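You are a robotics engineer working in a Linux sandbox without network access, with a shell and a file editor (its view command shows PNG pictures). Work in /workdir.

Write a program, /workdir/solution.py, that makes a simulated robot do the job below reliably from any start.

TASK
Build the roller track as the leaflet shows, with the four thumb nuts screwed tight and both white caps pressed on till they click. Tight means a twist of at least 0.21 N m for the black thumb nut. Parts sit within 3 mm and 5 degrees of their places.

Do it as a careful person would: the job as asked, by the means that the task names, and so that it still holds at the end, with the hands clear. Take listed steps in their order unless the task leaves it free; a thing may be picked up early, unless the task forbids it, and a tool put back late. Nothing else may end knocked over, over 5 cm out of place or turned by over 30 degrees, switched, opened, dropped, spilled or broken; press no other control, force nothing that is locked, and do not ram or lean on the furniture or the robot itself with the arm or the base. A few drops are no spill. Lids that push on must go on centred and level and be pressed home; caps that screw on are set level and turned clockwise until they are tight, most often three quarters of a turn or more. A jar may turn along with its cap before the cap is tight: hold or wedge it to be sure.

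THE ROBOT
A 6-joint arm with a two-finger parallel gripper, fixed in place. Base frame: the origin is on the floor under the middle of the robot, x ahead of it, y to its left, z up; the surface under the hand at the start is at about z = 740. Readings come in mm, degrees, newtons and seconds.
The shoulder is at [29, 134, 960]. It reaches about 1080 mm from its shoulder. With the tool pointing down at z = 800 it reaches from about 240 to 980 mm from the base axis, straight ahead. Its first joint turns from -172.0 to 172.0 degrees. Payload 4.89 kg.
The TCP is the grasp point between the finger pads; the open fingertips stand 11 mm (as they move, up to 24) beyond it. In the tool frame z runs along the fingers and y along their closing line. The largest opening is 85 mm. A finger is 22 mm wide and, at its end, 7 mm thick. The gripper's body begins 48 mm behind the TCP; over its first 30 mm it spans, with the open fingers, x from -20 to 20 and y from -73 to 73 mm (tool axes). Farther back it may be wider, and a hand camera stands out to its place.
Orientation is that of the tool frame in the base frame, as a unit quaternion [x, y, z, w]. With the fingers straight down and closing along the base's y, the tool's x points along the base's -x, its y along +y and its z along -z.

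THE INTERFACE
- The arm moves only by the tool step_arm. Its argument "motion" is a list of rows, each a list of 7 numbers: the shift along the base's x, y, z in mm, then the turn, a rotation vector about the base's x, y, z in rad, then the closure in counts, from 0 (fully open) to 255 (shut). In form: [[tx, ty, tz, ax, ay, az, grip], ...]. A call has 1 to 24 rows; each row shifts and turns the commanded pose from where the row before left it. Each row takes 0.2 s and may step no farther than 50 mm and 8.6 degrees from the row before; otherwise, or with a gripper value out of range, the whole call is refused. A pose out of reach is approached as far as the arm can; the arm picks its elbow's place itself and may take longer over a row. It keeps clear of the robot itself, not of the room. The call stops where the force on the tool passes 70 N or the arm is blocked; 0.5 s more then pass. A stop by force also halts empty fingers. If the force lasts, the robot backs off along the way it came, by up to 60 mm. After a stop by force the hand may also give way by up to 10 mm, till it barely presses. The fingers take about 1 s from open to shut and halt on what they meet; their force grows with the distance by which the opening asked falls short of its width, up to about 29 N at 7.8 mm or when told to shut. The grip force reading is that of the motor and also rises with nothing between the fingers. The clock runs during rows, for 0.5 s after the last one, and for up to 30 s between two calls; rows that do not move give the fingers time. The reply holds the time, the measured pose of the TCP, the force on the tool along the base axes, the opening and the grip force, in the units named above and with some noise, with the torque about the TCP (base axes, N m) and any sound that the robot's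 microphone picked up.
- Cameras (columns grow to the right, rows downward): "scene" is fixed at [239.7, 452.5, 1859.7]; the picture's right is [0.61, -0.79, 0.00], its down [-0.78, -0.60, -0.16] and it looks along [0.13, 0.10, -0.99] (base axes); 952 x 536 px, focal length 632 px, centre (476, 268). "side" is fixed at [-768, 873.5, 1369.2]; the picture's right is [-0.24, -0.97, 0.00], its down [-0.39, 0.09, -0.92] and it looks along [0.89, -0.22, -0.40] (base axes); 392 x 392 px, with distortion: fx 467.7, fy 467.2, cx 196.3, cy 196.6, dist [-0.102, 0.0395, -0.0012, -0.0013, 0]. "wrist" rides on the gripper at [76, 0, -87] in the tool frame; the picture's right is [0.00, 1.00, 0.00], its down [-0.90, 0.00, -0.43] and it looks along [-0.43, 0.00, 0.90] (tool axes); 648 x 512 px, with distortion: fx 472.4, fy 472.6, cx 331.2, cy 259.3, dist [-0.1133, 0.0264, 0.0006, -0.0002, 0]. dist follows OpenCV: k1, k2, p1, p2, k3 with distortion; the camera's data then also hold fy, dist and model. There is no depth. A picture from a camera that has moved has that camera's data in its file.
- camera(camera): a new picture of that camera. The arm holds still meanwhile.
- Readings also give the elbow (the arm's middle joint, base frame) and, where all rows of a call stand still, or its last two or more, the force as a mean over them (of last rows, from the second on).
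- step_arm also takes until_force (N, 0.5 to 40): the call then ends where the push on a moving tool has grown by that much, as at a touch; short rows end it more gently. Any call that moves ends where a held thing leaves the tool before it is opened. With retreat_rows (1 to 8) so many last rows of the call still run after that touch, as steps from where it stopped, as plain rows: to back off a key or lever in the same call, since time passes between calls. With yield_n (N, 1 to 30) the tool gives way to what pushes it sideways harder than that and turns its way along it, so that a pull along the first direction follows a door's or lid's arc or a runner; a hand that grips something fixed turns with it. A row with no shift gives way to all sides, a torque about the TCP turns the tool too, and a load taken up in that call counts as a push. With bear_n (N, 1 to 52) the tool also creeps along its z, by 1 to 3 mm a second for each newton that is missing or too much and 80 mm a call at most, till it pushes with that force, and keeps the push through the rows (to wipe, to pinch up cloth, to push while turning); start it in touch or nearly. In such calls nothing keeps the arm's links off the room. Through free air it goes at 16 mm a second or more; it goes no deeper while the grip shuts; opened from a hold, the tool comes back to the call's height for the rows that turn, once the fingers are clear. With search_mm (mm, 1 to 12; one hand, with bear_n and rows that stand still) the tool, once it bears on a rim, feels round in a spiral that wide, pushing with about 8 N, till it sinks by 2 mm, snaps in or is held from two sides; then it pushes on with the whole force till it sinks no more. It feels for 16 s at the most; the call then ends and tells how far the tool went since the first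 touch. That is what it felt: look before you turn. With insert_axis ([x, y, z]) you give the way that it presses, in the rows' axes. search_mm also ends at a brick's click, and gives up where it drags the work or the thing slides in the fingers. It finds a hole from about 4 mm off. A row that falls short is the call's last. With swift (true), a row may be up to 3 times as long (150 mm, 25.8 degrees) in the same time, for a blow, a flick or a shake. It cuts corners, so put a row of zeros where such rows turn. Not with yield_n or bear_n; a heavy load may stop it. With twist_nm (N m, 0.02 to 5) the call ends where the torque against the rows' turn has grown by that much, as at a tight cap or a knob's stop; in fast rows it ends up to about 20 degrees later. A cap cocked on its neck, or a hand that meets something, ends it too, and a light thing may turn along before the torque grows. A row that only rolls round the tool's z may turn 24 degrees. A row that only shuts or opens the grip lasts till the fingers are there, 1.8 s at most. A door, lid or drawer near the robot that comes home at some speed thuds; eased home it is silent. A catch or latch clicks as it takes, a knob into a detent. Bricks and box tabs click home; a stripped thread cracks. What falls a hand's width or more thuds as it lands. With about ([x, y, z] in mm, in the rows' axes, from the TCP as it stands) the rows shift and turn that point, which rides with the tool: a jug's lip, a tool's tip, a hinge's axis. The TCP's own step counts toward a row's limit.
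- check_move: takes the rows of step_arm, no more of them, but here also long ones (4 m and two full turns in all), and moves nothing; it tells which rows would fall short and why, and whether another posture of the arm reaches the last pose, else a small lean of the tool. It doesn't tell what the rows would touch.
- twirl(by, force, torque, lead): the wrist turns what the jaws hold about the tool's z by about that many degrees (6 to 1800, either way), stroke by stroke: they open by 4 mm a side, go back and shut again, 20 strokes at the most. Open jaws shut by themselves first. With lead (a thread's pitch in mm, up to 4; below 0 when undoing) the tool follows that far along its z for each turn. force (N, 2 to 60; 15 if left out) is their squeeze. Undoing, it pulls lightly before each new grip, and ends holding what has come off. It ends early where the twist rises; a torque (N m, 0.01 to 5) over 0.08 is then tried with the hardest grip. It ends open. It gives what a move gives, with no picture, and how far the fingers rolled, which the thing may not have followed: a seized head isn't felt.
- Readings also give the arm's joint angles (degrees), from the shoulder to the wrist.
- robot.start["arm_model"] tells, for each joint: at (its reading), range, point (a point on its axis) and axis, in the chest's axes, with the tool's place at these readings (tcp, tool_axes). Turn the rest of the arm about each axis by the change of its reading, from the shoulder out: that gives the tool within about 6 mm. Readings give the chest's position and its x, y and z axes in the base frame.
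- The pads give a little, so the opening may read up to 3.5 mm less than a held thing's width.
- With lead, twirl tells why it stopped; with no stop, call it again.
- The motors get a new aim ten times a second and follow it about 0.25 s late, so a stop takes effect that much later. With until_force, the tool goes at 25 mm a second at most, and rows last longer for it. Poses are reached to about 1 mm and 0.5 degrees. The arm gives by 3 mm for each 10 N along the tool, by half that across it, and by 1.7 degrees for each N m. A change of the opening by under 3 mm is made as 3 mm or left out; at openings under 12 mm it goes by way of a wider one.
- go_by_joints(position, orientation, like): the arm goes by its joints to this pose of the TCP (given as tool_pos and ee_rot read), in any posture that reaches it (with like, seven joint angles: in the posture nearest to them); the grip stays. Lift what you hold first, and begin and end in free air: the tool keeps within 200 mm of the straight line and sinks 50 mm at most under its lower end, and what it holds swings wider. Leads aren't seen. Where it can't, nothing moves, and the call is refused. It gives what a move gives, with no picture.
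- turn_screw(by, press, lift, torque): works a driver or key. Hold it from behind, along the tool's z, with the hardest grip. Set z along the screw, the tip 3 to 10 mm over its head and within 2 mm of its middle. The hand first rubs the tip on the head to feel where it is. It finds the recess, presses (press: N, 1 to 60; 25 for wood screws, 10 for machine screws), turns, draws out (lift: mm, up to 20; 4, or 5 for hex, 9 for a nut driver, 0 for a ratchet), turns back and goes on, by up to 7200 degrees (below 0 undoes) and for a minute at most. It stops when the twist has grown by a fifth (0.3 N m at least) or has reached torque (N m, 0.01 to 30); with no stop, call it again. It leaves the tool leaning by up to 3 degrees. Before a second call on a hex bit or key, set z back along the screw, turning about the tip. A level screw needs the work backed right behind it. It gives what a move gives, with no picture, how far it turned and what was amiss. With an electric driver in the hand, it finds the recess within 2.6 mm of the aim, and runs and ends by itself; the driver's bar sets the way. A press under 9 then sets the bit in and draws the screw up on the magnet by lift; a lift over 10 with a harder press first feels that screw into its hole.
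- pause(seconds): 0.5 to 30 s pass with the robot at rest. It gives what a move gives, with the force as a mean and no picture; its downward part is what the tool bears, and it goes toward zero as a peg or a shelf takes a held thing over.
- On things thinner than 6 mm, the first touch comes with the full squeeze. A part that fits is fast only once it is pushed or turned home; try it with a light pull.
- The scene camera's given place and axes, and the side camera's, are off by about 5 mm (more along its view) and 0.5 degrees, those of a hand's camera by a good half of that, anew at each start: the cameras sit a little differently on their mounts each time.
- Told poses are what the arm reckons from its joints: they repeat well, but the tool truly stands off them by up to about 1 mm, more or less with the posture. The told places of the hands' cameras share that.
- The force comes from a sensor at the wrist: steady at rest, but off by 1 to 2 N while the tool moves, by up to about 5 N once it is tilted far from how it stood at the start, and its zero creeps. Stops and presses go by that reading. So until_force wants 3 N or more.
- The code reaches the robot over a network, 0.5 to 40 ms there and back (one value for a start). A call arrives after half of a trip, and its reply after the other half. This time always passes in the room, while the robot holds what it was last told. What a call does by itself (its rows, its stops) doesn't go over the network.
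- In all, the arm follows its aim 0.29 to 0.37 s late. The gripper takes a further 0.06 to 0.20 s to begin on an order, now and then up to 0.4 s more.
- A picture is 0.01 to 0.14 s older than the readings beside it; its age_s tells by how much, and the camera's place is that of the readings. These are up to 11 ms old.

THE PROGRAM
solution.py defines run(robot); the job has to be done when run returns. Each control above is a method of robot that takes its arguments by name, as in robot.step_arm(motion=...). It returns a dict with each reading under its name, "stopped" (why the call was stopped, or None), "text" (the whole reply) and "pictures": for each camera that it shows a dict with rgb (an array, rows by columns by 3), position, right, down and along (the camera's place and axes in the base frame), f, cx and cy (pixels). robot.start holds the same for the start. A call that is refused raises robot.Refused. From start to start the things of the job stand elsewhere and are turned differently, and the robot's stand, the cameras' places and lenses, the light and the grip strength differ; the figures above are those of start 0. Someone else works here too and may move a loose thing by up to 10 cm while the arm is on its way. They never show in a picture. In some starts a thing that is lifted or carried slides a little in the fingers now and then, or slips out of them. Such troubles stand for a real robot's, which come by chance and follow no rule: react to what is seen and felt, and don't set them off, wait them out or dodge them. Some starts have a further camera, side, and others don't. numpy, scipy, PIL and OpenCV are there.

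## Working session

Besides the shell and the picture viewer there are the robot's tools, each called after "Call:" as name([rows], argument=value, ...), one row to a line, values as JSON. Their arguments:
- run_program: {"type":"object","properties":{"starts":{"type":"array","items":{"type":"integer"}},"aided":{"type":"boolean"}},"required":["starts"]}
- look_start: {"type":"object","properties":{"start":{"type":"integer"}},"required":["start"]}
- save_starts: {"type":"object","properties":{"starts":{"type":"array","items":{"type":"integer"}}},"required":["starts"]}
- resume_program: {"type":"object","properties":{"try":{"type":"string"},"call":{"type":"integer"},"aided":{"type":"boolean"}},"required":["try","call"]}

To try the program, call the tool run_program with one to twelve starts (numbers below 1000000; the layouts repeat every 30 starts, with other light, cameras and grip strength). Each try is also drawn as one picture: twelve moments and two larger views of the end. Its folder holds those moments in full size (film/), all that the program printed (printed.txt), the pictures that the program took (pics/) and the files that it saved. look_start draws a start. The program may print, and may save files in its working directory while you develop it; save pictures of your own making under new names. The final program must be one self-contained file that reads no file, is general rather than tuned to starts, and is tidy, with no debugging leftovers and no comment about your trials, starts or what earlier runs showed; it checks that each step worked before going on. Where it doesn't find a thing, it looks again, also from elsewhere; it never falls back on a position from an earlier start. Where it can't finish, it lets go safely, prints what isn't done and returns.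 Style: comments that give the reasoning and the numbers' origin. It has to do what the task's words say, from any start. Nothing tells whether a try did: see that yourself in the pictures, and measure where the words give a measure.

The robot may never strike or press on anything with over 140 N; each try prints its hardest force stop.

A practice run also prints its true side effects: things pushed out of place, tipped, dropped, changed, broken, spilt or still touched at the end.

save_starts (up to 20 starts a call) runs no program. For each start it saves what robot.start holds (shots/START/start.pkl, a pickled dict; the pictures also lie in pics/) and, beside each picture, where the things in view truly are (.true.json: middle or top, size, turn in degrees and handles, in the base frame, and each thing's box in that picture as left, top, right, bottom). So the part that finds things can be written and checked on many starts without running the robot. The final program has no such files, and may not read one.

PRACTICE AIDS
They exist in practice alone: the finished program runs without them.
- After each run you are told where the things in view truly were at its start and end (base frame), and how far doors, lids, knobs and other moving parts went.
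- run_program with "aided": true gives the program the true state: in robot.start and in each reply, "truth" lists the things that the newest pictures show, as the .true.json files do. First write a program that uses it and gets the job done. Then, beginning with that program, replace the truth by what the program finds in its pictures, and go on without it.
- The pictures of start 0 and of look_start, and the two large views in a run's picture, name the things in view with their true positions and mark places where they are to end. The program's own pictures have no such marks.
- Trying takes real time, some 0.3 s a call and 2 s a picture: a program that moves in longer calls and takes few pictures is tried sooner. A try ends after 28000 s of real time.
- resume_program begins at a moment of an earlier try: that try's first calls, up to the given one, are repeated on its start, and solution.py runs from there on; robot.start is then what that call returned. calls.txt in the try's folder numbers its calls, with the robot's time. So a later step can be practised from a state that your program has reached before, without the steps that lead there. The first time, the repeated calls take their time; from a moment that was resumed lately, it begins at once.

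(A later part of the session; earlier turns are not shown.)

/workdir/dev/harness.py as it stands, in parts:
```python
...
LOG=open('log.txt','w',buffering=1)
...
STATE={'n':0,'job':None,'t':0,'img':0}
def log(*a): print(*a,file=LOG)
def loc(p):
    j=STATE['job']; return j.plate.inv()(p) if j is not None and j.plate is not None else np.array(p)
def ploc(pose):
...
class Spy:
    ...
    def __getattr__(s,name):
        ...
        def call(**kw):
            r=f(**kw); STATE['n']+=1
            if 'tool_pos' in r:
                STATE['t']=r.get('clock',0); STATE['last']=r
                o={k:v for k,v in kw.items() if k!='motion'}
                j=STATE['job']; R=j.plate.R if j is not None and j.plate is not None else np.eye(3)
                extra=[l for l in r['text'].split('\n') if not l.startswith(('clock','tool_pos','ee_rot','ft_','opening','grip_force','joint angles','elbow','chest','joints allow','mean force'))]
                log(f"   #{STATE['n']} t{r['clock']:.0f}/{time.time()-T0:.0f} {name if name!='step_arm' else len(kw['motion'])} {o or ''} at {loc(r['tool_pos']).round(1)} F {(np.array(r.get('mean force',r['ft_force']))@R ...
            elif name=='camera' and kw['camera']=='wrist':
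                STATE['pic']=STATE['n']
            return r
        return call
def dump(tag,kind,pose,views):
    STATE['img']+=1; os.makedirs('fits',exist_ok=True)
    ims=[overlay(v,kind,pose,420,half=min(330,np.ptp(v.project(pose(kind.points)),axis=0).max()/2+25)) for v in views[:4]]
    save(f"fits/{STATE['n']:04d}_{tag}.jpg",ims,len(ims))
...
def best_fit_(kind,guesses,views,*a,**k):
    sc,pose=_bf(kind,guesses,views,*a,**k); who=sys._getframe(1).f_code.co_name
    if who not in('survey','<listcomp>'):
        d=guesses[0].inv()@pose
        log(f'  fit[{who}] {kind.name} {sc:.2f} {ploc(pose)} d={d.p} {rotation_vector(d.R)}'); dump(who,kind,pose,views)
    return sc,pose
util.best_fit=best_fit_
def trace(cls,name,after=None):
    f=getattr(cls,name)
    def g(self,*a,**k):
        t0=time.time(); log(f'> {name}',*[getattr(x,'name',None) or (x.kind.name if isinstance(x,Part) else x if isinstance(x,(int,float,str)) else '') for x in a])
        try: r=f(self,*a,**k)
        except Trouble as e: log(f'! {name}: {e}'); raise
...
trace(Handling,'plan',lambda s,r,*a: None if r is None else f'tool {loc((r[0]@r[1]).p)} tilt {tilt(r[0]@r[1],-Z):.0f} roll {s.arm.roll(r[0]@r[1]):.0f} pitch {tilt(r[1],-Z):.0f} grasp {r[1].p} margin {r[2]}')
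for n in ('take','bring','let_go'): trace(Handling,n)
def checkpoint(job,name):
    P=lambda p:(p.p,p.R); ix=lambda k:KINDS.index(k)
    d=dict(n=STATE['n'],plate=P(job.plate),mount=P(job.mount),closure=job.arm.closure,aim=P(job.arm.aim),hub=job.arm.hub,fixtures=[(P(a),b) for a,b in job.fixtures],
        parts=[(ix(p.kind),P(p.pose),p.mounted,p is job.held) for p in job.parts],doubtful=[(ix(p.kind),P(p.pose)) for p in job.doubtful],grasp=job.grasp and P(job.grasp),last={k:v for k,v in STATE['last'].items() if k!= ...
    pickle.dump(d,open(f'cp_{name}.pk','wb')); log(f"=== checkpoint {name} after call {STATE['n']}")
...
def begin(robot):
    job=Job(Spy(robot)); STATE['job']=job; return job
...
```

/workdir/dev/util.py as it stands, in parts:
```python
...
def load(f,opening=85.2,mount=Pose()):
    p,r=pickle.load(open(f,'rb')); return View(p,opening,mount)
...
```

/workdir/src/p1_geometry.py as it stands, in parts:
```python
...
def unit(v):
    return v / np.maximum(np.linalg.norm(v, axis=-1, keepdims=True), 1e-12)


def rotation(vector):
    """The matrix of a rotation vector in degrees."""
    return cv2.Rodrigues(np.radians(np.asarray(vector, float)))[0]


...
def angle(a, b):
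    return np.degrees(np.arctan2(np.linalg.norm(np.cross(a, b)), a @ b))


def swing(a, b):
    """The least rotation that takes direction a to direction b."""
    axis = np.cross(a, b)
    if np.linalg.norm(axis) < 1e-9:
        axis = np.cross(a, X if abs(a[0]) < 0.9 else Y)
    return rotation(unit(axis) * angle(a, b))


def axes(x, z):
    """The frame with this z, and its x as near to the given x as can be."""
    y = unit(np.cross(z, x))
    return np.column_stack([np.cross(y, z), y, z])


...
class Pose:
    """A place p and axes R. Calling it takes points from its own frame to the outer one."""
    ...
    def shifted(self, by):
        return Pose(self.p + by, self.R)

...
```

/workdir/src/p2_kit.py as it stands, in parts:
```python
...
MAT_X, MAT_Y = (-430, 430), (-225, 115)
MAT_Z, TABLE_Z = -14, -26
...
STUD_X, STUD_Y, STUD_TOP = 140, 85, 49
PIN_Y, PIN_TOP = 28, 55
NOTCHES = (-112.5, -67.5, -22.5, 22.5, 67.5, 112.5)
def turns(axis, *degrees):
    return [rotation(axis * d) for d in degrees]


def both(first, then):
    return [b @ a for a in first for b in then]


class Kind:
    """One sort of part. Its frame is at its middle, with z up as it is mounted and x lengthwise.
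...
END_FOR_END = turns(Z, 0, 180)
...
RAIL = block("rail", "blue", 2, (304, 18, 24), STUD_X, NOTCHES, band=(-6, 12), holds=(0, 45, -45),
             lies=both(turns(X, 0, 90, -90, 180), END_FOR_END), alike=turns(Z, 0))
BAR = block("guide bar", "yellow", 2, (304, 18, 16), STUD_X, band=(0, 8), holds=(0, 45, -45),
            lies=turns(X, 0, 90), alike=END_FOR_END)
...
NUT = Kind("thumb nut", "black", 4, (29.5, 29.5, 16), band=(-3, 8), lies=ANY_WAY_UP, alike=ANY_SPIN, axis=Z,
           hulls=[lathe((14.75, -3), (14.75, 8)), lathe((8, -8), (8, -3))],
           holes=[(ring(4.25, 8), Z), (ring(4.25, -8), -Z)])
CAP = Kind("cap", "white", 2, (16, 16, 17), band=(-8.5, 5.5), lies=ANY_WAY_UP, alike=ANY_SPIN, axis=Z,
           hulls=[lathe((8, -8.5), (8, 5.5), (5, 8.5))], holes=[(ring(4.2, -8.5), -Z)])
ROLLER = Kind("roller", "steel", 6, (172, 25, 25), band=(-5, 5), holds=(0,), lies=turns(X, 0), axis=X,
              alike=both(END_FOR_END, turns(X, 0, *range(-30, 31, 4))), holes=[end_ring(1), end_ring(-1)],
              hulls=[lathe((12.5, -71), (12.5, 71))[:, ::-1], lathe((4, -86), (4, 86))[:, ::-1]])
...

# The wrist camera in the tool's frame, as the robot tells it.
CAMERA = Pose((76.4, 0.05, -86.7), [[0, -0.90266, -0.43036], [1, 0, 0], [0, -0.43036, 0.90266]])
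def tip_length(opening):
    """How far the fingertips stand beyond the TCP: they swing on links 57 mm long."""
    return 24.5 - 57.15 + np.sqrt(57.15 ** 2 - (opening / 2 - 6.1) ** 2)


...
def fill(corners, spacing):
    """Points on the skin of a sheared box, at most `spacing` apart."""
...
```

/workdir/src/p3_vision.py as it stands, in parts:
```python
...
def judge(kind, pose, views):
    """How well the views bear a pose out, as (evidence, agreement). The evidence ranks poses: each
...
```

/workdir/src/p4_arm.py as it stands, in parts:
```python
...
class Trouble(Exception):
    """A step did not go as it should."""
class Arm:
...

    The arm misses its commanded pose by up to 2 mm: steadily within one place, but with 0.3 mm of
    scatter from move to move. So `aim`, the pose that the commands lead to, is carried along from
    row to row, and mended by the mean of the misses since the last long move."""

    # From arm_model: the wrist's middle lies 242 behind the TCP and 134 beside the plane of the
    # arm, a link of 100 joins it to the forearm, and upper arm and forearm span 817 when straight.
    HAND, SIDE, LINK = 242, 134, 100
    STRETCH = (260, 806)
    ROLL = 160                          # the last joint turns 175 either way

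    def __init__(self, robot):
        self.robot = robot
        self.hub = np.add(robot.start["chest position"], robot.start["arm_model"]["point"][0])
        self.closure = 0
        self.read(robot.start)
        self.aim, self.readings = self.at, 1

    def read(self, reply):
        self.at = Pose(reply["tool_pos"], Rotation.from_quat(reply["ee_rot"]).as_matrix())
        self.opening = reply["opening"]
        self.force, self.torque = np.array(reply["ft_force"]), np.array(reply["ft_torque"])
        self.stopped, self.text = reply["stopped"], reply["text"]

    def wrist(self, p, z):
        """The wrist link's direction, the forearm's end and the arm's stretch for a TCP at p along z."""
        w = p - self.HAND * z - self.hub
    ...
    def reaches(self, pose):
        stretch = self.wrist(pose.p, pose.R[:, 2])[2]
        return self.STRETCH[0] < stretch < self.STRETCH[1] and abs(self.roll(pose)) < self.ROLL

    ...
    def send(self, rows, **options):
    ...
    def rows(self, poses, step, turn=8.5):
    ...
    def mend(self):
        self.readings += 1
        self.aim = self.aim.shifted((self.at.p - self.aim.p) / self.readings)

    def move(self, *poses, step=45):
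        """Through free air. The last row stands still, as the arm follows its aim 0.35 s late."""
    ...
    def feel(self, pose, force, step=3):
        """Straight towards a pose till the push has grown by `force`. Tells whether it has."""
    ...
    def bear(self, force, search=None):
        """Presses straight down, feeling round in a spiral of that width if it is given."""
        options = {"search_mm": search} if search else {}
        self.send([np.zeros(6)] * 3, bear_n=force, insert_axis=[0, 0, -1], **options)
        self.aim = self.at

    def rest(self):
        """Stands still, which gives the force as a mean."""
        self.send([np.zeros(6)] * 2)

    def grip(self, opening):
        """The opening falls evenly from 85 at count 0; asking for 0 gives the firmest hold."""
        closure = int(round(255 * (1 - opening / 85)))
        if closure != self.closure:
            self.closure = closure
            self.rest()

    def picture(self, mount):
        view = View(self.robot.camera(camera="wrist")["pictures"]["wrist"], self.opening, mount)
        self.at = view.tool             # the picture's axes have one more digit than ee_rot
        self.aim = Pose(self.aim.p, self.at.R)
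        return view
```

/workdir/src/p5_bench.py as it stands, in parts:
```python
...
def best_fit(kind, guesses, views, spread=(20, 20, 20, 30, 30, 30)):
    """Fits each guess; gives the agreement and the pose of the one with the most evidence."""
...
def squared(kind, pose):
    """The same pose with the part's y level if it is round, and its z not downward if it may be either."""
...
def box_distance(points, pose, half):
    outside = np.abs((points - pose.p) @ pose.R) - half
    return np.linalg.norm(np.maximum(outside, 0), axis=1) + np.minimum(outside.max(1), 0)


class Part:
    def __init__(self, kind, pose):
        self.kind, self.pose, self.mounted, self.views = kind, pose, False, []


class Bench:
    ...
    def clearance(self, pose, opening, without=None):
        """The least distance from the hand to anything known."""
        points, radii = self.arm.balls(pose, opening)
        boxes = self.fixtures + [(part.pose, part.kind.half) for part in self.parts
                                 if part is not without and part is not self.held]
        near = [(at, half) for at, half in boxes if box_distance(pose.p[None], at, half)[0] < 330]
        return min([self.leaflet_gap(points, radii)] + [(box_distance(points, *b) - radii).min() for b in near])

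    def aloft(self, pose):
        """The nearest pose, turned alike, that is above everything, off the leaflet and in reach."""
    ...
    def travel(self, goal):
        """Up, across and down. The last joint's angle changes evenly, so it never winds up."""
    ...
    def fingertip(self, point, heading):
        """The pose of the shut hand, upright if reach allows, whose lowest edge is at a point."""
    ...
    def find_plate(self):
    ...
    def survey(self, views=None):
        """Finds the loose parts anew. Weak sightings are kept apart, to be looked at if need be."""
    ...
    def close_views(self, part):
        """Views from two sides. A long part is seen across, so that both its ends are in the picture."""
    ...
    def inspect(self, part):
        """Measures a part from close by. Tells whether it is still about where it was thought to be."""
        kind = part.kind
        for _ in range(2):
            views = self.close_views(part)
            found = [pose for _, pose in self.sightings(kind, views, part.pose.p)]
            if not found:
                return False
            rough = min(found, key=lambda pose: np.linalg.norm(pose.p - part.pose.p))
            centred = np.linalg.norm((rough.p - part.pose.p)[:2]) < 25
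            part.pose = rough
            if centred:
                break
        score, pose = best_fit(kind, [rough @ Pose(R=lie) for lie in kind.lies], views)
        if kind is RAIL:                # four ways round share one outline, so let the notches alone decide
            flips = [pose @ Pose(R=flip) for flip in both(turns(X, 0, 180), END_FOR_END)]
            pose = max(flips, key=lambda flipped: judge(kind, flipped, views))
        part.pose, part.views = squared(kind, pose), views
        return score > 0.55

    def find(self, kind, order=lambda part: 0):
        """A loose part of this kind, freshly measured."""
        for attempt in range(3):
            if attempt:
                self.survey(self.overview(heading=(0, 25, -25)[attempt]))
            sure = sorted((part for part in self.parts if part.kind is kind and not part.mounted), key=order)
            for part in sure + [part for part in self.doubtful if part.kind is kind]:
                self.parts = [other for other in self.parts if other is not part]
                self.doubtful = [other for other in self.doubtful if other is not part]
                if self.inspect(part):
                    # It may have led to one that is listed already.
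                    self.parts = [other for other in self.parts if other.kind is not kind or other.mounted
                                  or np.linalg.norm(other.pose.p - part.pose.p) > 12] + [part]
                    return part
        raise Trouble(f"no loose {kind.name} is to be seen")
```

View /tmp/m.jpg

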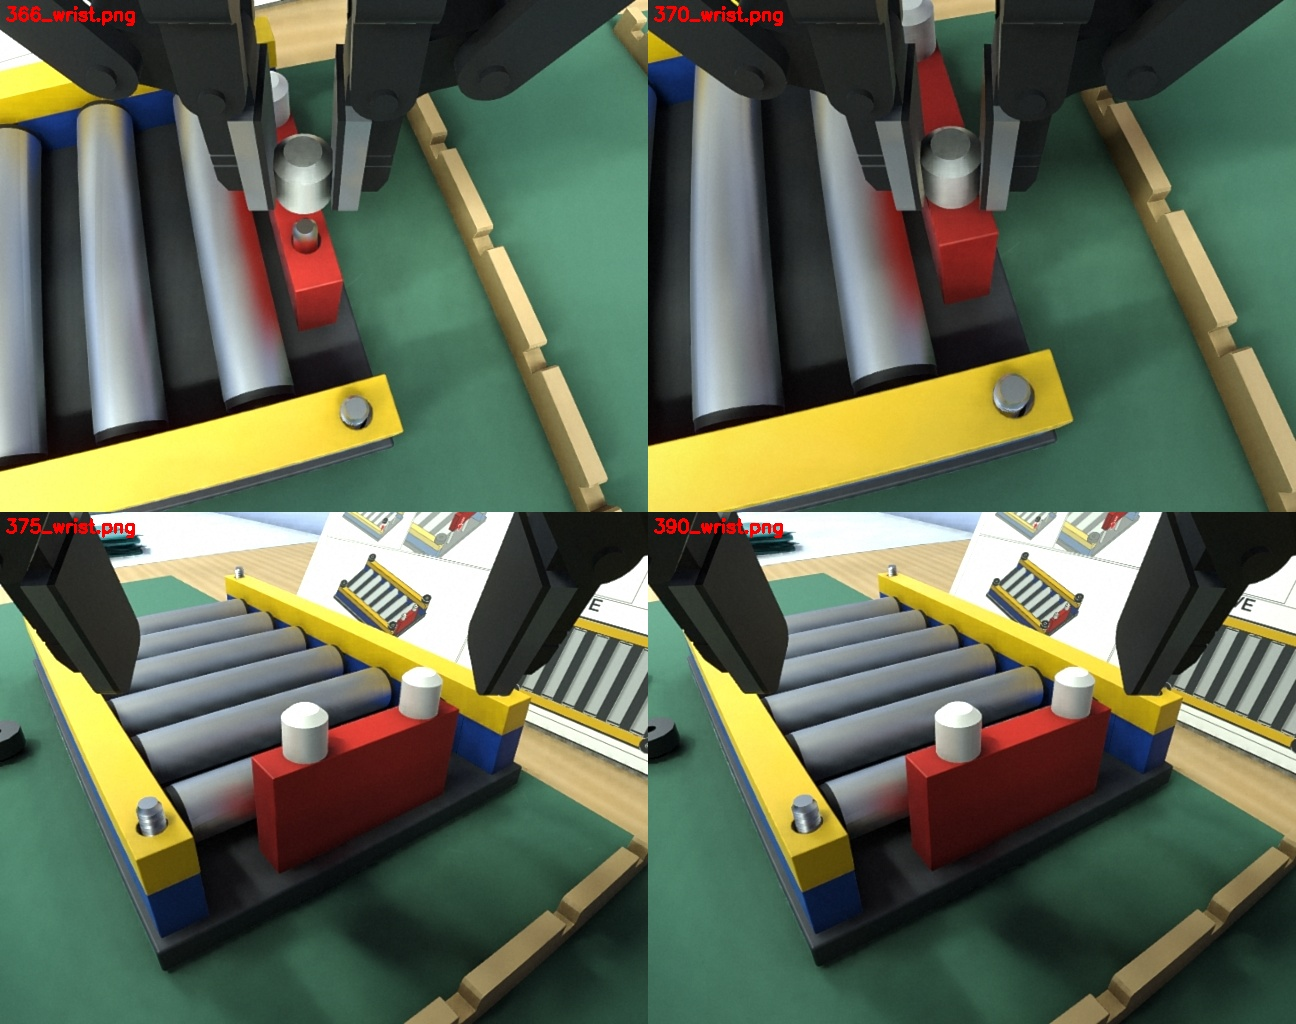

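```bash
cd /workdir && sed -n 1,24p runs/015_start8/log.txt | cut -c1-220; sed -n '/checkpoint nut25/,+26p' runs/015_start8/log.txt | cut -c1-220
```

```text
yaws 0 -56 [ 7.33  0.   21.26]
   #241 t406/200 2  at [  7.  -86.1  93.7] F [-0.1 -0.7 -1.2] T [ 0.07 -0.04 -0.02] op 85.3/0 
   #242 t410/201 17  at [ -53.  -160.5   94. ] F [-0.   0.8  0.2] T [-0.17  0.03  0.01] op 85.3/0 
   #244 t413/203 10  at [ -29.8 -163.7   94.2] F [-0.4  0.4  0.1] T [-0.04 -0.1   0.01] op 85.3/0 
   #246 t416/204 10  at [ -10.3 -149.2   93.3] F [-0.5  0.3  0. ] T [-0.07 -0.01  0.01] op 85.3/0 
  fit[inspect] thumb nut 0.74 [ -37.09 -133.25   -5.77] [-1.21  0.84 46.72] d=[-0.08 -3.99  0.23] [-1.21  0.84 46.72]
> plan thumb nut  3 
< plan [0.1s] tool [ -36.78 -140.12   15.66] tilt 24 roll -3 pitch 25 grasp [ 7.39 -0.02 21.26] margin 16
> take thumb nut   16
   #248 t423/209 24  at [ -27.5 -142.9   96.6] F [ 0.1 -0.9 -0.5] T [ 0.09  0.02 -0.01] op 85.3/0 
   #249 t426/210 14  at [ -34.2 -139.3   66. ] F [-0.1 -2.1 -0.8] T [ 0.27  0.   -0.01] op 85.3/0 
   #251 t428/211 2  at [ -34.2 -139.3   66. ] F [-0.2 -2.  -1. ] T [ 0.28  0.01 -0.02] op 45.2/0 
   #252 t429/212 2  at [ -33.3 -140.3   55.6] F [-0.1 -1.9 -0.6] T [ 0.23 -0.01 -0.01] op 45.2/0 out of reach, approached as far as the arm can: row 1 (row 1: joint 6 at its end (1 is at the shoulder); short by 11.0 mm a
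   #253 t431/212 7 {'until_force': 6} at [ -35.3 -139.9   27.7] F [ 0.6 -1.8 -0.8] T [0.25 0.06 0.02] op 45.2/0 
   #254 t432/213 3 {'until_force': 6} at [ -35.3 -139.6   19.3] F [ 0.  -2.1 -0.4] T [ 0.26  0.01 -0.03] op 45.2/0 
   #255 t433/214 2  at [ -35.4 -139.7   19.5] F [-0.3 -2.  -0.5] T [ 0.25  0.01 -0.02] op 29.9/30 
   #256 t435/215 6  at [ -35.5 -140.1   69.2] F [-0.3 -1.6 -1.7] T [ 0.24 -0.04 -0.04] op 29.9/30 
  fit[check_hold] thumb nut 0.58 [ -35.2 -134.2   43.3] [  0.    -0.1  -86.82] d=[ 0.67  0.3  -0.37] [-0.02  1.3   0.  ]
> bring  30
   #258 t439/218 17  at [-133.3   85.4  104.6] F [-0.5 -1.2 -1. ] T [ 0.16 -0.08 -0.05] op 29.9/30 
  fit[check_hold] thumb nut 0.63 [-139.29   85.74   78.88] [-0.13  2.36 -0.06] d=[ 0.71  0.37 -0.77] [-0.02  2.48  0.  ]
   #260 t441/220 3 {'until_force': 5} at [-133.    85.6   93.5] F [-0.1 -1.4 -1.2] T [ 0.19  0.01 -0.05] op 29.9/29 
   #261 t442/221 3 {'until_force': 5} at [-133.1   84.8   85.5] F [-0.8 -1.2 -1.1] T [ 0.13 -0.11 -0.04] op 29.9/30 
   #262 t447/228 3 {'bear_n': 8, 'insert_axis': [0, 0, -1], 'search_mm': 3} at [-133.1   84.5   80.8] F [-0.5 -2.   6.2] T [ 0.12 -0.06 -0.03] op 29.9/30 the tool went since the first touch: [0.0, -0.2, -0.5] | stopped i
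=== checkpoint nut25 after call 428
yaws -8 -64 [ 9.95  0.   20.84]
   #429 t742/520 2  at [-133.1   85.5  113.1] F [-0.6 -1.2 -1.5] T [ 0.13 -0.06 -0.05] op 85.3/0 
   #430 t746/521 14  at [ 146.1 -199.9   93.9] F [-0.1 -0.2 -0.2] T [-0.01 -0.11 -0.01] op 85.3/0 
   #432 t748/522 10  at [ 166.6 -213.3   93. ] F [-0.6  0.2 -0.1] T [ 0.04 -0.08  0.  ] op 85.3/0 
   #434 t751/524 10  at [ 190.7 -207.2   93. ] F [-0.4 -0.   0. ] T [-0.01 -0.16 -0.02] op 85.3/0 
  fit[inspect] thumb nut 0.81 [ 172.19 -182.3    -5.65] [  -1.06   -1.89 -137.6 ] d=[ 0.2  -2.02  0.35] [  -1.06   -1.89 -137.6 ]
> plan thumb nut  3 
< plan [0.3s] tool [ 164.92 -188.5    15.41] tilt 34 roll 27 pitch 35 grasp [10.03  0.07 20.84] margin 16
> take thumb nut   16
   #436 t757/528 17  at [ 164.4 -187.7   65.1] F [ 0.  -0.7  0.2] T [0.01 0.06 0.01] op 85.3/0 
   #438 t758/530 2  at [ 165.5 -187.5   65.3] F [ 0.  -0.7 -0.2] T [0.07 0.03 0.02] op 45.2/0 
   #439 t759/531 2  at [ 165.3 -187.7   45.3] F [ 0.1 -0.6  0.3] T [-0.    0.04 -0.01] op 45.2/0 
   #440 t761/531 6 {'until_force': 6} at [ 165.2 -188.5   23. ] F [-0.3 -0.4  0.4] T [-0.01  0.03 -0.03] op 45.2/0 
   #441 t762/532 2 {'until_force': 6} at [ 165.3 -188.6   15.7] F [ 0.4 -0.4  0.3] T [-0.02  0.09  0.  ] op 45.2/0 
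   #442 t764/533 2  at [ 165.2 -188.7   15.6] F [ 0.  -0.7  0.1] T [0.02 0.05 0.  ] op 29.6/30 
   #443 t766/534 6  at [ 164.3 -187.5   65.1] F [ 0.2 -0.9 -0.4] T [0.06 0.04 0.02] op 29.6/30 
  fit[check_hold] thumb nut 0.71 [ 171.52 -181.37   44.22] [   5.65    0.72 -137.4 ] d=[-0.03  0.26  0.44] [-0.01  5.58 -0.  ]
> bring  30
   #445 t771/538 24  at [154.3   1.4 113.1] F [ 0.  -1.7 -1.2] T [ 0.24 -0.01 -0.08] op 29.6/30 
   #446 t774/540 12  at [149.8  83.1  99.1] F [-0.3 -2.7 -2.2] T [ 0.33  0.04 -0.21] op 29.6/30 
  fit[check_hold] thumb nut 0.71 [141.77  84.9   75.33] [ -1.35 -23.31  -7.83] d=[ 1.72  0.47 -2.7 ] [ -0.   -23.65  -0.  ]
   #448 t775/542 3 {'until_force': 5} at [149.7  83.2  89.1] F [-0.2 -2.2 -1.9] T [ 0.28  0.05 -0.17] op 29.6/30 
   #449 t777/542 3 {'until_force': 5} at [150.4  83.6  80.6] F [-0.4 -1.8 -2. ] T [ 0.24  0.03 -0.14] op 29.6/30 
   #450 t781/550 3 {'bear_n': 8, 'insert_axis': [0, 0, -1], 'search_mm': 3} at [150.   82.9  76.6] F [-1.5 -2.9  5. ] T [ 0.35  0.01 -0.19] op 29.3/30 the tool went since the first touch: [-0.2, -0.1, -0.4] | stopped in 
RES [ 0.19 -0.68  7.58]
   #451 t783/554 7 {'twist_nm': 0.15} at [144.6  75.5  76.5] F [ 0.  -3.8 -5.9] T [ 0.47  0.01 -0.11] op 29.3/29 
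```

```bash
cd /workdir && cat > src/p6_handling.py <<'E'


# ---------------------------------------------------------------------------------------------
# Taking parts up and putting them down
# ---------------------------------------------------------------------------------------------

def tilt(pose, up=Z):
    return angle(pose.R[:, 2], up)


def way_out(tool):
    """The direction in which the hand comes and goes: as near to straight up as the pads allow."""
    y = tool.R[:, 1]
    return unit(Z - y * y[2])


def grasps(kind, floors, pitches=None):
    """(cost, the tool's pose in the part's frame) for the ways to hold a part. floors lists, in the
    part's frame, each way that is up while it is held, and how far the pads must keep above its foot."""
    low, high = kind.band
    line = np.linspace(low, high, 15)[:, None] * Z
    pitches = pitches or (range(-180, 180, 5) if kind.axis is Z else range(-40, 41, 10))
    for pitch, side, along in itertools.product(pitches, (1, -1), kind.holds):
        z = rotation(Y * pitch) @ -Z
        if any(angle(-z, up) > STEEPEST for up, _ in floors):
            continue
        x = np.cross(side * Y, z)
        middle = -side * along * X
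        tip = middle + (low + high) / 2 * Z + ((high - low) / 2 + 1) * z
        for up, gap in floors * 2:
            tip += up * max(0, (kind.points @ up).min() + gap - (tip @ up - 11 * abs(x @ up)))
        covered = (((line + middle - tip) @ z < 0) & (np.abs((line + middle - tip) @ x) < 11)).mean()
        if covered > 0.3:
            cost = 30 * (1 - covered) + 0.5 * abs(along)
            yield cost, Pose(tip - tip_length(kind.width) * z, np.column_stack([x, side * Y, z]))


class Handling(Bench):
    """Goals are lists of (cost, pose) for a part; a grasp is the tool's pose in the part's frame."""

    HOVER = 45

    def hand_cost(self, tool, rise):
        """What speaks against this pose of the hand, or None where it or the pose above is out of reach."""
        if tilt(tool, -Z) > STEEPEST or not (self.arm.reaches(tool) and self.arm.reaches(tool.shifted(rise * Z))):
            return None
        roll = abs(self.arm.roll(tool))
        return tilt(tool, -Z) + 0.04 * roll + 0.1 * max(0, roll - 120)

    def room(self, tool, part, margins):
        """The first of the margins by which the jaws can stand wider than the part on their way in."""
        for margin in margins:
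            if all(self.clearance(tool.shifted(h * way_out(tool)), part.kind.width + margin, part) > 1.5
                   for h in (0, 12, 30)):
                return margin
        return None

    def best_goal(self, part, grasp, goals, rise):
        """The best of the goals for a part that is held so, with the hand's cost added, or None."""
        options = [(cost, self.hand_cost(goal @ grasp, rise), goal) for cost, goal in goals]
        options = sorted(((cost + more, goal) for cost, more, goal in options if more is not None), key=lambda o: o[0])
        return next((option for option in options[:40] if self.room(option[1] @ grasp, part, (6,))), None)

    def plan(self, part, goals, rise, gap=3, ways=None):
        """The best (part's pose, grasp, margin) that also leads to one of the goals, or None."""
        up = goals[0][1].R[2]
        options = []
        for spin in part.kind.alike:
            pose = part.pose @ Pose(R=spin)
            for cost, grasp in ways or grasps(part.kind, [(pose.R[2], 3), (up, gap)]):
                more = self.hand_cost(pose @ grasp, self.HOVER)
                if more is not None:
                    options.append((cost + more, angle(-grasp.R[:, 2], up), pose, grasp))
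        best, placings = (np.inf, None), {}
        for cost, least, pose, grasp in sorted(options, key=lambda option: option[0] + option[1]):
            if cost + least > best[0]:
                break
            key = tuple(np.round([*grasp.p, *grasp.R[:, 0]], 1))
            if placings.get(key, True) and (margin := self.room(pose @ grasp, part, (16, 11, 7))):
                if key not in placings:
                    placings[key] = self.best_goal(part, grasp, goals, rise)
                if placings[key] and (total := cost + placings[key][0] + 16 - margin) < best[0]:
                    best = total, (pose, grasp, margin)
        return best[1]

    def ease(self, tool, force, way, stages):
        """Comes up to a pose against `way`, by feel and in stages, each of which mends the aim.
        Tells whether it touched something."""
        for height in stages:
            if self.arm.feel(tool.shifted(height * way), force, 4):
                return True
            self.arm.mend()
        return False

    def take(self, part, pose, grasp, margin):
        """Grips the part and lifts it a little."""
        arm, kind, tool = self.arm, part.kind, pose @ grasp
        way = way_out(tool)
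        self.travel(tool.shifted(self.HOVER * way))
        view = arm.picture(self.mount)
        if judge(kind, fit(kind, pose, [view], (1,) * 6, (4, 3, 2)), [view])[1] < 0.45:
            raise Trouble(f"the {kind.name} is no longer where it was")
        arm.grip(kind.width + margin)
        if self.ease(tool, 6, way, (20, 8, 0)):
            arm.move(arm.aim.shifted(self.HOVER * way))
            raise Trouble(f"the fingers met something on their way to the {kind.name}")
        arm.grip(0)
        if not self.holding(kind):
            self.let_go(kind, margin)
            raise Trouble(f"the fingers missed the {kind.name}")
        # The pads turn the part square to them and bring it to their middle.
        held = arm.at.inv() @ pose
        held = held.turned(swing(held.R[:, 1], grasp.R[1]), held(grasp.p * [1, 0, 0]))
        part.pose, self.held, self.grasp = pose, part, held.shifted(-held(grasp.p * [1, 0, 0])[1] * Y)
        arm.move(arm.aim.shifted(self.HOVER * Z), step=12)
        self.check_hold()

    def holding(self, kind):
        return -4.5 < self.arm.opening - kind.width < 2      # the pads give by up to 3.5

    def check_hold(self):
        """Looks how the part sits in the fingers. It can only slide and turn in the plane of the pads."""
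        kind, view = self.held.kind, self.arm.picture(self.mount)
        if self.holding(kind):
            spread = (0.01 if kind is BAR else 8, 0.3, 8, 0.2, 10, 0.1)
            guesses = [view.tool @ self.grasp]
            score, pose = best_fit(kind, guesses, [view], spread)
            if score > 0.3:
                return view
        raise Trouble(f"the {kind.name} is not in the fingers as it should be")

    def let_go(self, kind, margin=7):
        """Opens just enough and withdraws."""
        arm = self.arm
        if self.held:
            self.held.pose, self.held = arm.at @ self.grasp, None
        arm.grip(kind.width + margin)
        arm.move(arm.aim.shifted(30 * way_out(arm.aim)), step=12)

    def bring(self, goals, rise):
        """Carries the held part to `rise` over the best goal and looks at it again.
        Gives that goal, and the tool's pose for it."""
        option = self.best_goal(self.held, self.grasp.inv(), goals, rise)
        if option is None:
            raise Trouble(f"the {self.held.kind.name} can't be brought to its place as it is held")
        goal = option[1]
        self.travel((goal @ self.grasp.inv()).shifted(rise * Z))
        self.check_hold()
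        return goal, goal @ self.grasp.inv()

    def put_down(self, goals):
        _, tool = self.bring(goals, 30)
        self.ease(tool, 4, Z, (12, 0))
        self.let_go(self.held.kind)

    def spots(self, part, count):
        """Upright poses on the mat, near the part and the robot and with room all round."""
        kind = part.kind
        grid = box(np.arange(-410, 200, 15), np.arange(-205, 100, 15), [MAT_Z + kind.half[2]])
        solids = self.fixtures[2:] + [(other.pose, other.kind.half) for other in self.parts if other is not part]
        found = []
        for yaw in (0,) if kind.axis is Z else (0, 90):
            skin = grid[:, None] + fill(kind.corners, 25) @ rotation(Z * yaw).T
            room = np.min([box_distance(self.plate(skin.reshape(-1, 3)), *solid) for solid in solids], 0)
            room = room.reshape(len(grid), -1).min(1)
            edge = np.minimum(skin[..., :2] - [MAT_X[0], MAT_Y[0]], [MAT_X[1], MAT_Y[1]] - skin[..., :2]).min((1, 2))
            places = self.plate(grid)
            costs = (0.02 * np.linalg.norm(places - part.pose.p, axis=1) + 0.3 * np.maximum(60 - room, 0)
                     + 0.3 * np.maximum(40 - edge, 0) + 0.03 * np.linalg.norm(places - self.arm.hub, axis=1))
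            found += [(cost, Pose(place, self.plate.R @ rotation(Z * yaw)))
                      for cost, place, free in zip(costs, places, (room > 15) & (edge > 3)) if free]
        chosen = []
        for cost, pose in sorted(found, key=lambda spot: spot[0]):
            if len(chosen) < count and all(np.linalg.norm(pose.p - other.p) > 40 for _, other in chosen):
                chosen.append((cost, pose))
        return chosen

    def shift(self, part, goals, gap):
        """Moves a part to one of the goals on the mat, if there is a way."""
        plan = goals and self.plan(part, goals, 30, gap)
        if plan:
            self.take(part, *plan)
            self.put_down(goals)
        return bool(plan)

    def topple(self, part):
        """Turns a block on to its next face. The pads can't get under it, so it is taken by its top
        edge, rolled 13 degrees past its tipping point and let go just over the mat."""
        kind, (x, y, z) = part.kind, part.pose.R.T
        on_side = abs(y[2]) > abs(z[2])
        up = np.sign(y[2]) * y if on_side else -z
        length, width, height = 2 * kind.half[[0, 2, 1] if on_side else [0, 1, 2]]
        lying = Kind(kind.name, kind.colour, 1, (length, width, height), band=(height / 2 - 6, height / 2), lies=[],
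                     alike=turns(Z, 0) if on_side and kind is RAIL else END_FOR_END)
        stand_in = Part(lying, Pose(part.pose.p, axes(np.cross(z, up) if on_side else x, up)))
        roll = rotation(X * min(np.degrees(np.arctan2(width, height)) + 13, STEEPEST - 1))
        foot = (lying.corners @ roll[2]).min()
        goals = [(cost + 3 * drop, spot @ Pose((0, 0, drop - foot - height / 2), end @ roll))
                 for cost, spot in self.spots(part, 10) for end in END_FOR_END for drop in (5, 8, 11, 14)]
        self.parts[self.parts.index(part)] = stand_in
        try:
            return self.shift(stand_in, goals, -np.inf)
        finally:
            self.parts[self.parts.index(stand_in)] = part
            part.pose = stand_in.pose

    def restage(self, part):
        """Brings a part a step nearer to standing upright and handy on the mat. A turn about the
        closing line is limited to some 120 degrees, so one that is upside down goes by way of its side."""
        kind = part.kind
        if kind.axis is None and tilt(part.pose) > 45:
            done = self.topple(part)
        else:
            spots = self.spots(part, 3)
            done = self.shift(part, [(cost, spot @ Pose(R=spin)) for cost, spot in spots for spin in kind.alike], 1.5)
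            if not done and kind.axis is Z:
                # Its top is to point across or towards the robot, the side from which it is then taken.
                done = self.shift(part, [(cost, spot @ Pose((0, 0, kind.half[0] - kind.half[2]), lie))
                                         for cost, spot in spots
                                         for lie in both(turns(Y, -90), turns(Z, *range(0, 181, 30)))], 1.5)
        if not done:
            raise Trouble(f"there is no way to take the {kind.name} as it lies")

    def fetch(self, kind, goals, rise, ways=None):
        """Finds a loose part and takes it so that it can be brought to one of the goals."""
        near = goals[0][1].p
        for _ in range(5):
            part = self.find(kind, near)
            plan = tilt(part.pose) < (8 if kind.axis is Z else 45) and self.plan(part, goals, rise, 3, ways)
            if plan:
                self.take(part, *plan)
                return part
            self.restage(part)
            near = part.pose.p
        raise Trouble(f"the {kind.name} can't be set handy")

    def recover(self):
        """After trouble: what is still in the fingers goes back where it lay, and the hand gets clear."""
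        arm, part = self.arm, self.held
        arm.rest()
        if part and self.holding(part.kind):
            tool = part.pose @ self.grasp.inv()
            self.travel(tool.shifted(30 * Z))
            self.ease(tool, 4, Z, (12, 0))
            self.let_go(part.kind)
        elif part:
            self.let_go(part.kind)
        self.travel(self.aloft(arm.aim))
E
cat > src/p7_job.py <<'E'


# ---------------------------------------------------------------------------------------------
# The leaflet's steps
# ---------------------------------------------------------------------------------------------

class Job(Handling):
    LEAD = 1.25                         # M8
    RUN_DOWN = 2180                     # degrees: a nut set on its stud has 7.6 mm to go
    TIGHT = 0.21

    def place(self, x, y, z, yaw=0):
        return self.plate @ Pose((x, y, z), rotation(Z * yaw))

    def seated(self, part, place):
        part.pose, part.mounted = place, True

    def press(self, point, force):
        """Presses down on a point with the shut fingertips. Gives how far above it they ended."""
        arm, tool = self.arm, self.fingertip(point, 0)
        self.travel(tool.shifted(50 * Z))
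        arm.grip(0)
        arm.feel(tool.shifted(-3 * Z), 4)
        arm.bear(force)
        left = arm.at.p[2] - tool.p[2]
        arm.move(tool.shifted(50 * Z), step=15)
        return left

    def onto_posts(self, kind, place, top):
        """A rail, a guide bar or the end stop goes down over two posts that are `top` high."""
        arm = self.arm
        drop = top - (self.plate.inv()(place.p)[2] - kind.half[2])
        # Where the upright hand can't reach, the part is leaned towards the robot. Its holes, 1.4
        # wider than the posts, then take only the posts' ends, and it slides the rest of the way.
        entry = place.shifted(drop * Z)
        goals = [(3 * lean, entry.turned(rotation(self.plate.R[:, 0] * lean), entry(-kind.half[2] * Z)) @ Pose(R=spin))
                 for lean in range(0, 16, 1 if kind is not STOP else 16) for spin in kind.alike]
        part = self.fetch(kind, goals, 15)
        goal, tool = self.bring(goals, 15)
        self.ease(tool, 5, Z, (8, 3))
        leaning = tilt(goal) > 2.5
        for _ in range(1 if leaning else 3):
            arm.bear(8 if leaning else 10, search=4)
            depth = tool.p[2] - arm.at.p[2]
            if depth > drop - 2:
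                break
        if depth < 4:
            raise Trouble(f"the {kind.name} did not find the posts")
        self.let_go(kind, 10 if leaning else 7)
        if depth < drop - 2:
            self.settle(part, place)
        self.seated(part, place)

    def settle(self, part, place):
        """Sees that a part which was let go on its posts is down, and presses on its higher end if not."""
        kind = part.kind
        for _ in range(3):
            part.pose = place
            guesses = [place.shifted(height * Z) for height in range(0, 46, 15)]
            score, part.pose = best_fit(kind, guesses, self.close_views(part))
            ends = [part.pose(X * end * (kind.half[0] - 35) + Z * kind.half[2]) for end in (1, -1)]
            misses = place.inv()(ends) * [0, 1, 1] - Z * kind.half[2]
            if score < 0.5 or np.abs(misses[:, 1]).max() > 6:
                break
            if np.abs(misses).max() < 2.5:
                return
            self.press(max(ends, key=lambda end: end[2]) - 25 * Z, 12)
        raise Trouble(f"the {kind.name} is not down on its posts")

    def roller(self, place):
        goals = [(0, place @ Pose(R=spin)) for spin in END_FOR_END]
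        part = self.fetch(ROLLER, goals, 35)
        _, tool = self.bring(goals, 35)
        self.ease(tool, 4, Z, (28, 20, -4))
        if self.arm.at.p[2] - tool.p[2] > 2.2:      # a shoulder or an axle bears on the rail's top
            self.arm.bear(6, search=4)
        if self.arm.at.p[2] - tool.p[2] > 2.2:
            raise Trouble("the roller did not sink into its notches")
        self.let_go(ROLLER)
        self.seated(part, place)

    def stroke(self, place):
        """A grasp of a nut, and the yaws through which it can turn it clockwise. The hand stands
        upright where it reaches; else it leans, and swings round the stud like a spanner."""
        options = []
        for pitch in (0, 15, 25, 32):
            for _, grasp in grasps(NUT, [(Z, 3)], [pitch]):
                runs = [[]]
                for yaw in range(360, -360, -8):
                    tool = place @ Pose(R=rotation(Z * yaw)) @ grasp
                    if self.hand_cost(tool, 30) is not None and self.clearance(tool, NUT.width + 9) > 1.5:
                        runs[-1].append(yaw)
                    else:
                        runs.append([])
                options.append((grasp, max(runs, key=len)))
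            grasp, yaws = max(options, key=lambda option: len(option[1]))
            if len(yaws) > 12:
                break
        if len(yaws) < 5:
            raise Trouble("the hand can't turn a nut on this stud")
        return grasp, yaws

    def nut(self, place):
        arm = self.arm
        grasp, yaws = self.stroke(place)
        goals = [(0, place @ Pose(R=rotation(Z * yaws[0])))]
        part = self.fetch(NUT, goals, 30, [(0, grasp)])
        _, tool = self.bring(goals, 30)
        self.ease(tool, 5, Z, (20, 12))
        arm.bear(8, search=3)
        # The stud has centred the nut, so the hand now shows where its axis truly is.
        start = (arm.at @ self.grasp).p

        def at(yaw, turned):
            z = max(place.p[2], start[2] - self.LEAD * turned / 360)
            return Pose([*start[:2], z], place.R @ rotation(Z * yaw)) @ grasp

        def go_back(yaw):
            arm.grip(NUT.width + 9)
            arm.move(*[at(back, turned) for back in yaws[::-1] if back > yaw or back == yaws[0]])
            arm.grip(0)

        turned, caught = 0, False
        while turned < self.RUN_DOWN + 720:
            near = turned + yaws[0] - yaws[-1] > self.RUN_DOWN - 200
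            arm.send(arm.rows([at(yaw, turned + yaws[0] - yaw) for yaw in yaws[1:]], 10),
                     twist_nm=0.15 if near else 0.3)
            stiff = bool(arm.stopped)
            yaw = min(range(yaws[-1], yaws[0] + 1), key=lambda yaw: np.linalg.norm(at(yaw, 0).R - arm.at.R))
            turned += yaws[0] - yaw
            if not caught and (turned > 500 or stiff):
                if not arm.feel(arm.aim.shifted(4 * Z), 4, 1):
                    raise Trouble("the nut has not caught its thread")
                caught, self.held = True, None
                self.seated(part, place)
            go_back(yaw)
            if stiff or turned > self.RUN_DOWN + 100:
                twist, yaw = self.tighten(lambda yaw: at(yaw, turned), yaws)
                if twist > self.TIGHT + 0.04:
                    self.let_go(NUT, 9)
                    if turned < self.RUN_DOWN - 400:
                        raise Trouble("the nut is stuck above the guide bar")
                    return
                turned += yaws[0] - yaw
                go_back(yaw)
        raise Trouble("the nut does not get tight")

    def tighten(self, at, yaws):
        """Turns on in small steps till the twist is well over what is asked, or the pads have slid
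        over a corner of the nut, which is all that they can give. No stop by torque is used, as the
        hand springs back after one. Gives the greatest twist and the yaw reached, with the jaws open."""
        arm, axis = self.arm, (at(0).p + at(180).p) / 2

        def moment():
            return (arm.torque + np.cross((arm.at.p - axis) / 1000, arm.force))[2]

        arm.grip(NUT.width + 9)
        zero = moment()
        arm.grip(0)
        steps, twists = np.arange(yaws[0] - 3, max(yaws[0] - 45, yaws[-1]), -3), []
        for yaw in steps:
            arm.send(arm.rows([at(yaw)], 10) + [np.zeros(6)] * 2)
            twists.append(moment())
            if twists[-1] - zero > 0.33:
                break
        arm.grip(NUT.width + 9)
        # The sensor's zero changes with the hand's turn, so it is taken before and after.
        return max(twists - np.linspace(zero, moment(), len(twists) + 1)[1:]), yaw

    def cap(self, place):
        arm = self.arm
        goals = [(0, place @ Pose(R=spin)) for spin in CAP.alike]
        part = self.fetch(CAP, goals, 30)
        _, tool = self.bring(goals, 30)
        self.ease(tool, 5, Z, (20, 12))
        arm.sounds.clear()
        arm.bear(10, search=3)
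        if arm.at.p[2] - tool.p[2] > 7.5:
            raise Trouble("the cap did not find its pin")
        self.let_go(CAP)
        self.seated(part, place)
        # The pads slide at some 13 N and a push fit may want 24, so the fingertips press it home.
        left = self.press(place(CAP.half[2] * Z), 30)
        if abs(left) > 1.5 or not arm.sounds:
            part.mounted = False
            raise Trouble("the cap has not clicked home")

    def steps(self):
        """(name, action) in the leaflet's order. The rails' notches open towards each other."""
        place, partial = self.place, functools.partial
        for side, name in ((1, "far"), (-1, "near")):
            yield f"{name} rail", partial(self.onto_posts, RAIL, place(0, side * STUD_Y, 12, 90 + 90 * side), STUD_TOP)
        for i, x in enumerate(NOTCHES):
            yield f"roller {i + 1}", partial(self.roller, place(x, 0, 16, 90))
        for side, name in ((1, "far"), (-1, "near")):
            yield f"{name} guide bar", partial(self.onto_posts, BAR, place(0, side * STUD_Y, 32), STUD_TOP)
        for i, (x, y) in enumerate(((-1, -1), (1, -1), (1, 1), (-1, 1))):
            yield f"thumb nut {i + 1}", partial(self.nut, place(x * STUD_X, y * STUD_Y, 48))
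        yield "end stop", partial(self.onto_posts, STOP, place(STUD_X, 0, 23, 90), PIN_TOP)
        for i, side in enumerate((1, -1)):
            yield f"cap {i + 1}", partial(self.cap, place(STUD_X, side * PIN_Y, 54.5))

    def attempt(self, name, action):
        for _ in range(5):
            try:
                return action()
            except Trouble as trouble:
                print(f"{name}: {trouble}")
                self.recover()
        raise Trouble(f"{name} failed")
E
python - <<'E'
s=open('src/p2_kit.py').read()
s=s.replace('''# The wrist camera in''','''STEEPEST = 67                           # leaning farther, the gripper's body meets the table

# The wrist camera in''')
open('src/p2_kit.py','w').write(s)
s=open('src/p4_arm.py').read()
s=s.replace("self.closure = 0\n","self.closure, self.sounds = 0, []\n")
s=s.replace('''reply["stopped"], reply["text"]
''','''reply["stopped"], reply["text"]
        if reply.get("heard"):
            self.sounds.append(reply["heard"])
''')
s=s.replace("STRETCH = (260, 806)","STRETCH = (260, 810)")
open('src/p4_arm.py','w').write(s)
s=open('src/p5_bench.py').read()
s=s.replace("def find(self, kind, order=lambda part: 0):","def find(self, kind, near):")
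s=s.replace('''"""A loose part of this kind, freshly measured."""''','''"""The loose part of this kind that is nearest to a point, freshly measured."""''')
s=s.replace("not part.mounted), key=order)","not part.mounted),\n                          key=lambda part: np.linalg.norm(part.pose.p - near))")
s=s.replace("self.kind, self.pose, self.mounted, self.views = kind, pose, False, []","self.kind, self.pose, self.mounted = kind, pose, False")
s=s.replace("part.pose, part.views = squared(kind, pose), views","part.pose = squared(kind, pose)")
open('src/p5_bench.py','w').write(s)
s=open('dev/harness.py').read()
s=s.replace("""                STATE['pic']=STATE['n']
""","""                STATE['pic']=STATE['n']; STATE['truth']=r.get('truth')
""")
s=s.replace("""dump(who,kind,pose,views)
""","""dump(who,kind,pose,views)
        if STATE.get('truth'):
            ref=guesses[0] if who=='check_hold' else pose; T=STATE['truth']; T=T['things'] if isinstance(T,dict) else T
            c=[t for t in T if kind.name in json.dumps(t)]
            if c:
                t=min(c,key=lambda t:np.linalg.norm(np.array(t['middle'])-ref.p))
                log('    TRUE-est (own axes)',ref.inv()(t['middle']).round(1),{k:v for k,v in t.items() if k not in('middle','box','name','size')})
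""")
s=s.replace("for n in ('take','bring','let_go'): trace(Handling,n)","""for n in ('take','bring','let_go','restage','topple','recover','put_down'): trace(Handling,n)
for n in ('settle',): trace(Job,n)
trace(Job,'press',lambda s,r,*a:r); trace(Job,'tighten',lambda s,r,*a:r); trace(Job,'stroke',lambda s,r,*a:(tilt(r[0],-Z),r[1][0],r[1][-1]))
def drive(job,first=0,last=99):
    try:
        for i,(name,action) in enumerate(job.steps()):
            if first<=i<=last:
                log('##### STEP',i,name); job.attempt(name,action); checkpoint(job,str(i))
        print('all done')
    except Exception as e:
        log(traceback.format_exc()); print('FAILED',repr(e))""")
s=s.replace("def log(*a): print(*a,file=LOG)","def log(*a): print(*a,file=LOG)\ndef say(*a): print(*a); log('!!!',*a)\nutil.print=say")
s=s.replace("""        parts=[(ix(p.kind)""","""        parts=[(ix(p.kind)""")
open('dev/harness.py','w').write(s)
E
python -c "
import json;print(json.load(open('/workdir/shots/0/pics/000_scene.true.json'))['things'][0:16:3])"
cat > solution.py <<'E'
import sys; sys.path.insert(0,'/workdir/dev')
from harness import *
def run(robot):
    job=begin(robot)
    job.survey(job.find_plate()); checkpoint(job,'survey')
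    drive(job)
E
python -c "import sys; sys.path.insert(0,'dev'); import harness"; rm -f log.txt
```

```text
[{'name': 'notched rail', 'centre': [306.0, 688.0, 764.0], 'size': [304.0, 18.0, 24.0], 'yaw': -135.0, 'tilt': 0, 'foot_top_z': [752.0, 776.0], 'box': [385, 175, 415, 347]}, {'name': 'guide bar', 'centre': [207.0, 868.0, 760.0], 'size': [304.0, 18.0, 16.0], 'yaw': -147.0, 'tilt': 0, 'foot_top_z': [752.0, 768.0], 'box': [269, 160, 304, 329]}, {'name': 'track roller', 'centre': [658.0, 298.0, 766.0], 'size': [25.0, 172.0, 25.0], 'yaw': 45.0, 'tilt': 9, 'foot_top_z': [752.0, 780.0], 'box': [649, 224, 747, 249]}, {'name': 'track roller', 'centre': [775.0, 414.0, 766.0], 'size': [25.0, 172.0, 25.0], 'yaw': 45.0, 'tilt': 9, 'foot_top_z': [752.0, 780.0], 'box': [633, 136, 729, 159]}, {'name': 'black thumb nut', 'centre': [330.0, 515.0, 760.0], 'size': [30.0, 30.0, 16.0], 'yaw': -28.0, 'tilt': 0, 'foot_top_z': [752.0, 768.0], 'box': [478, 301, 495, 318]}, {'name': 'pin cap', 'centre': [491.0, 286.0, 760.0], 'size': [16.0, 16.0, 17.0], 'yaw': 89.0, 'tilt': 0, 'foot_top_z': [752.0, 769.0], 'box': [642, 311, 653, 321]}]
```

```bash
cd /workdir && sed -i "s/t\['middle'\]/t['centre']/g; s/('middle','box'/('centre','box'/" dev/harness.py
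```

```text
(no output)
```

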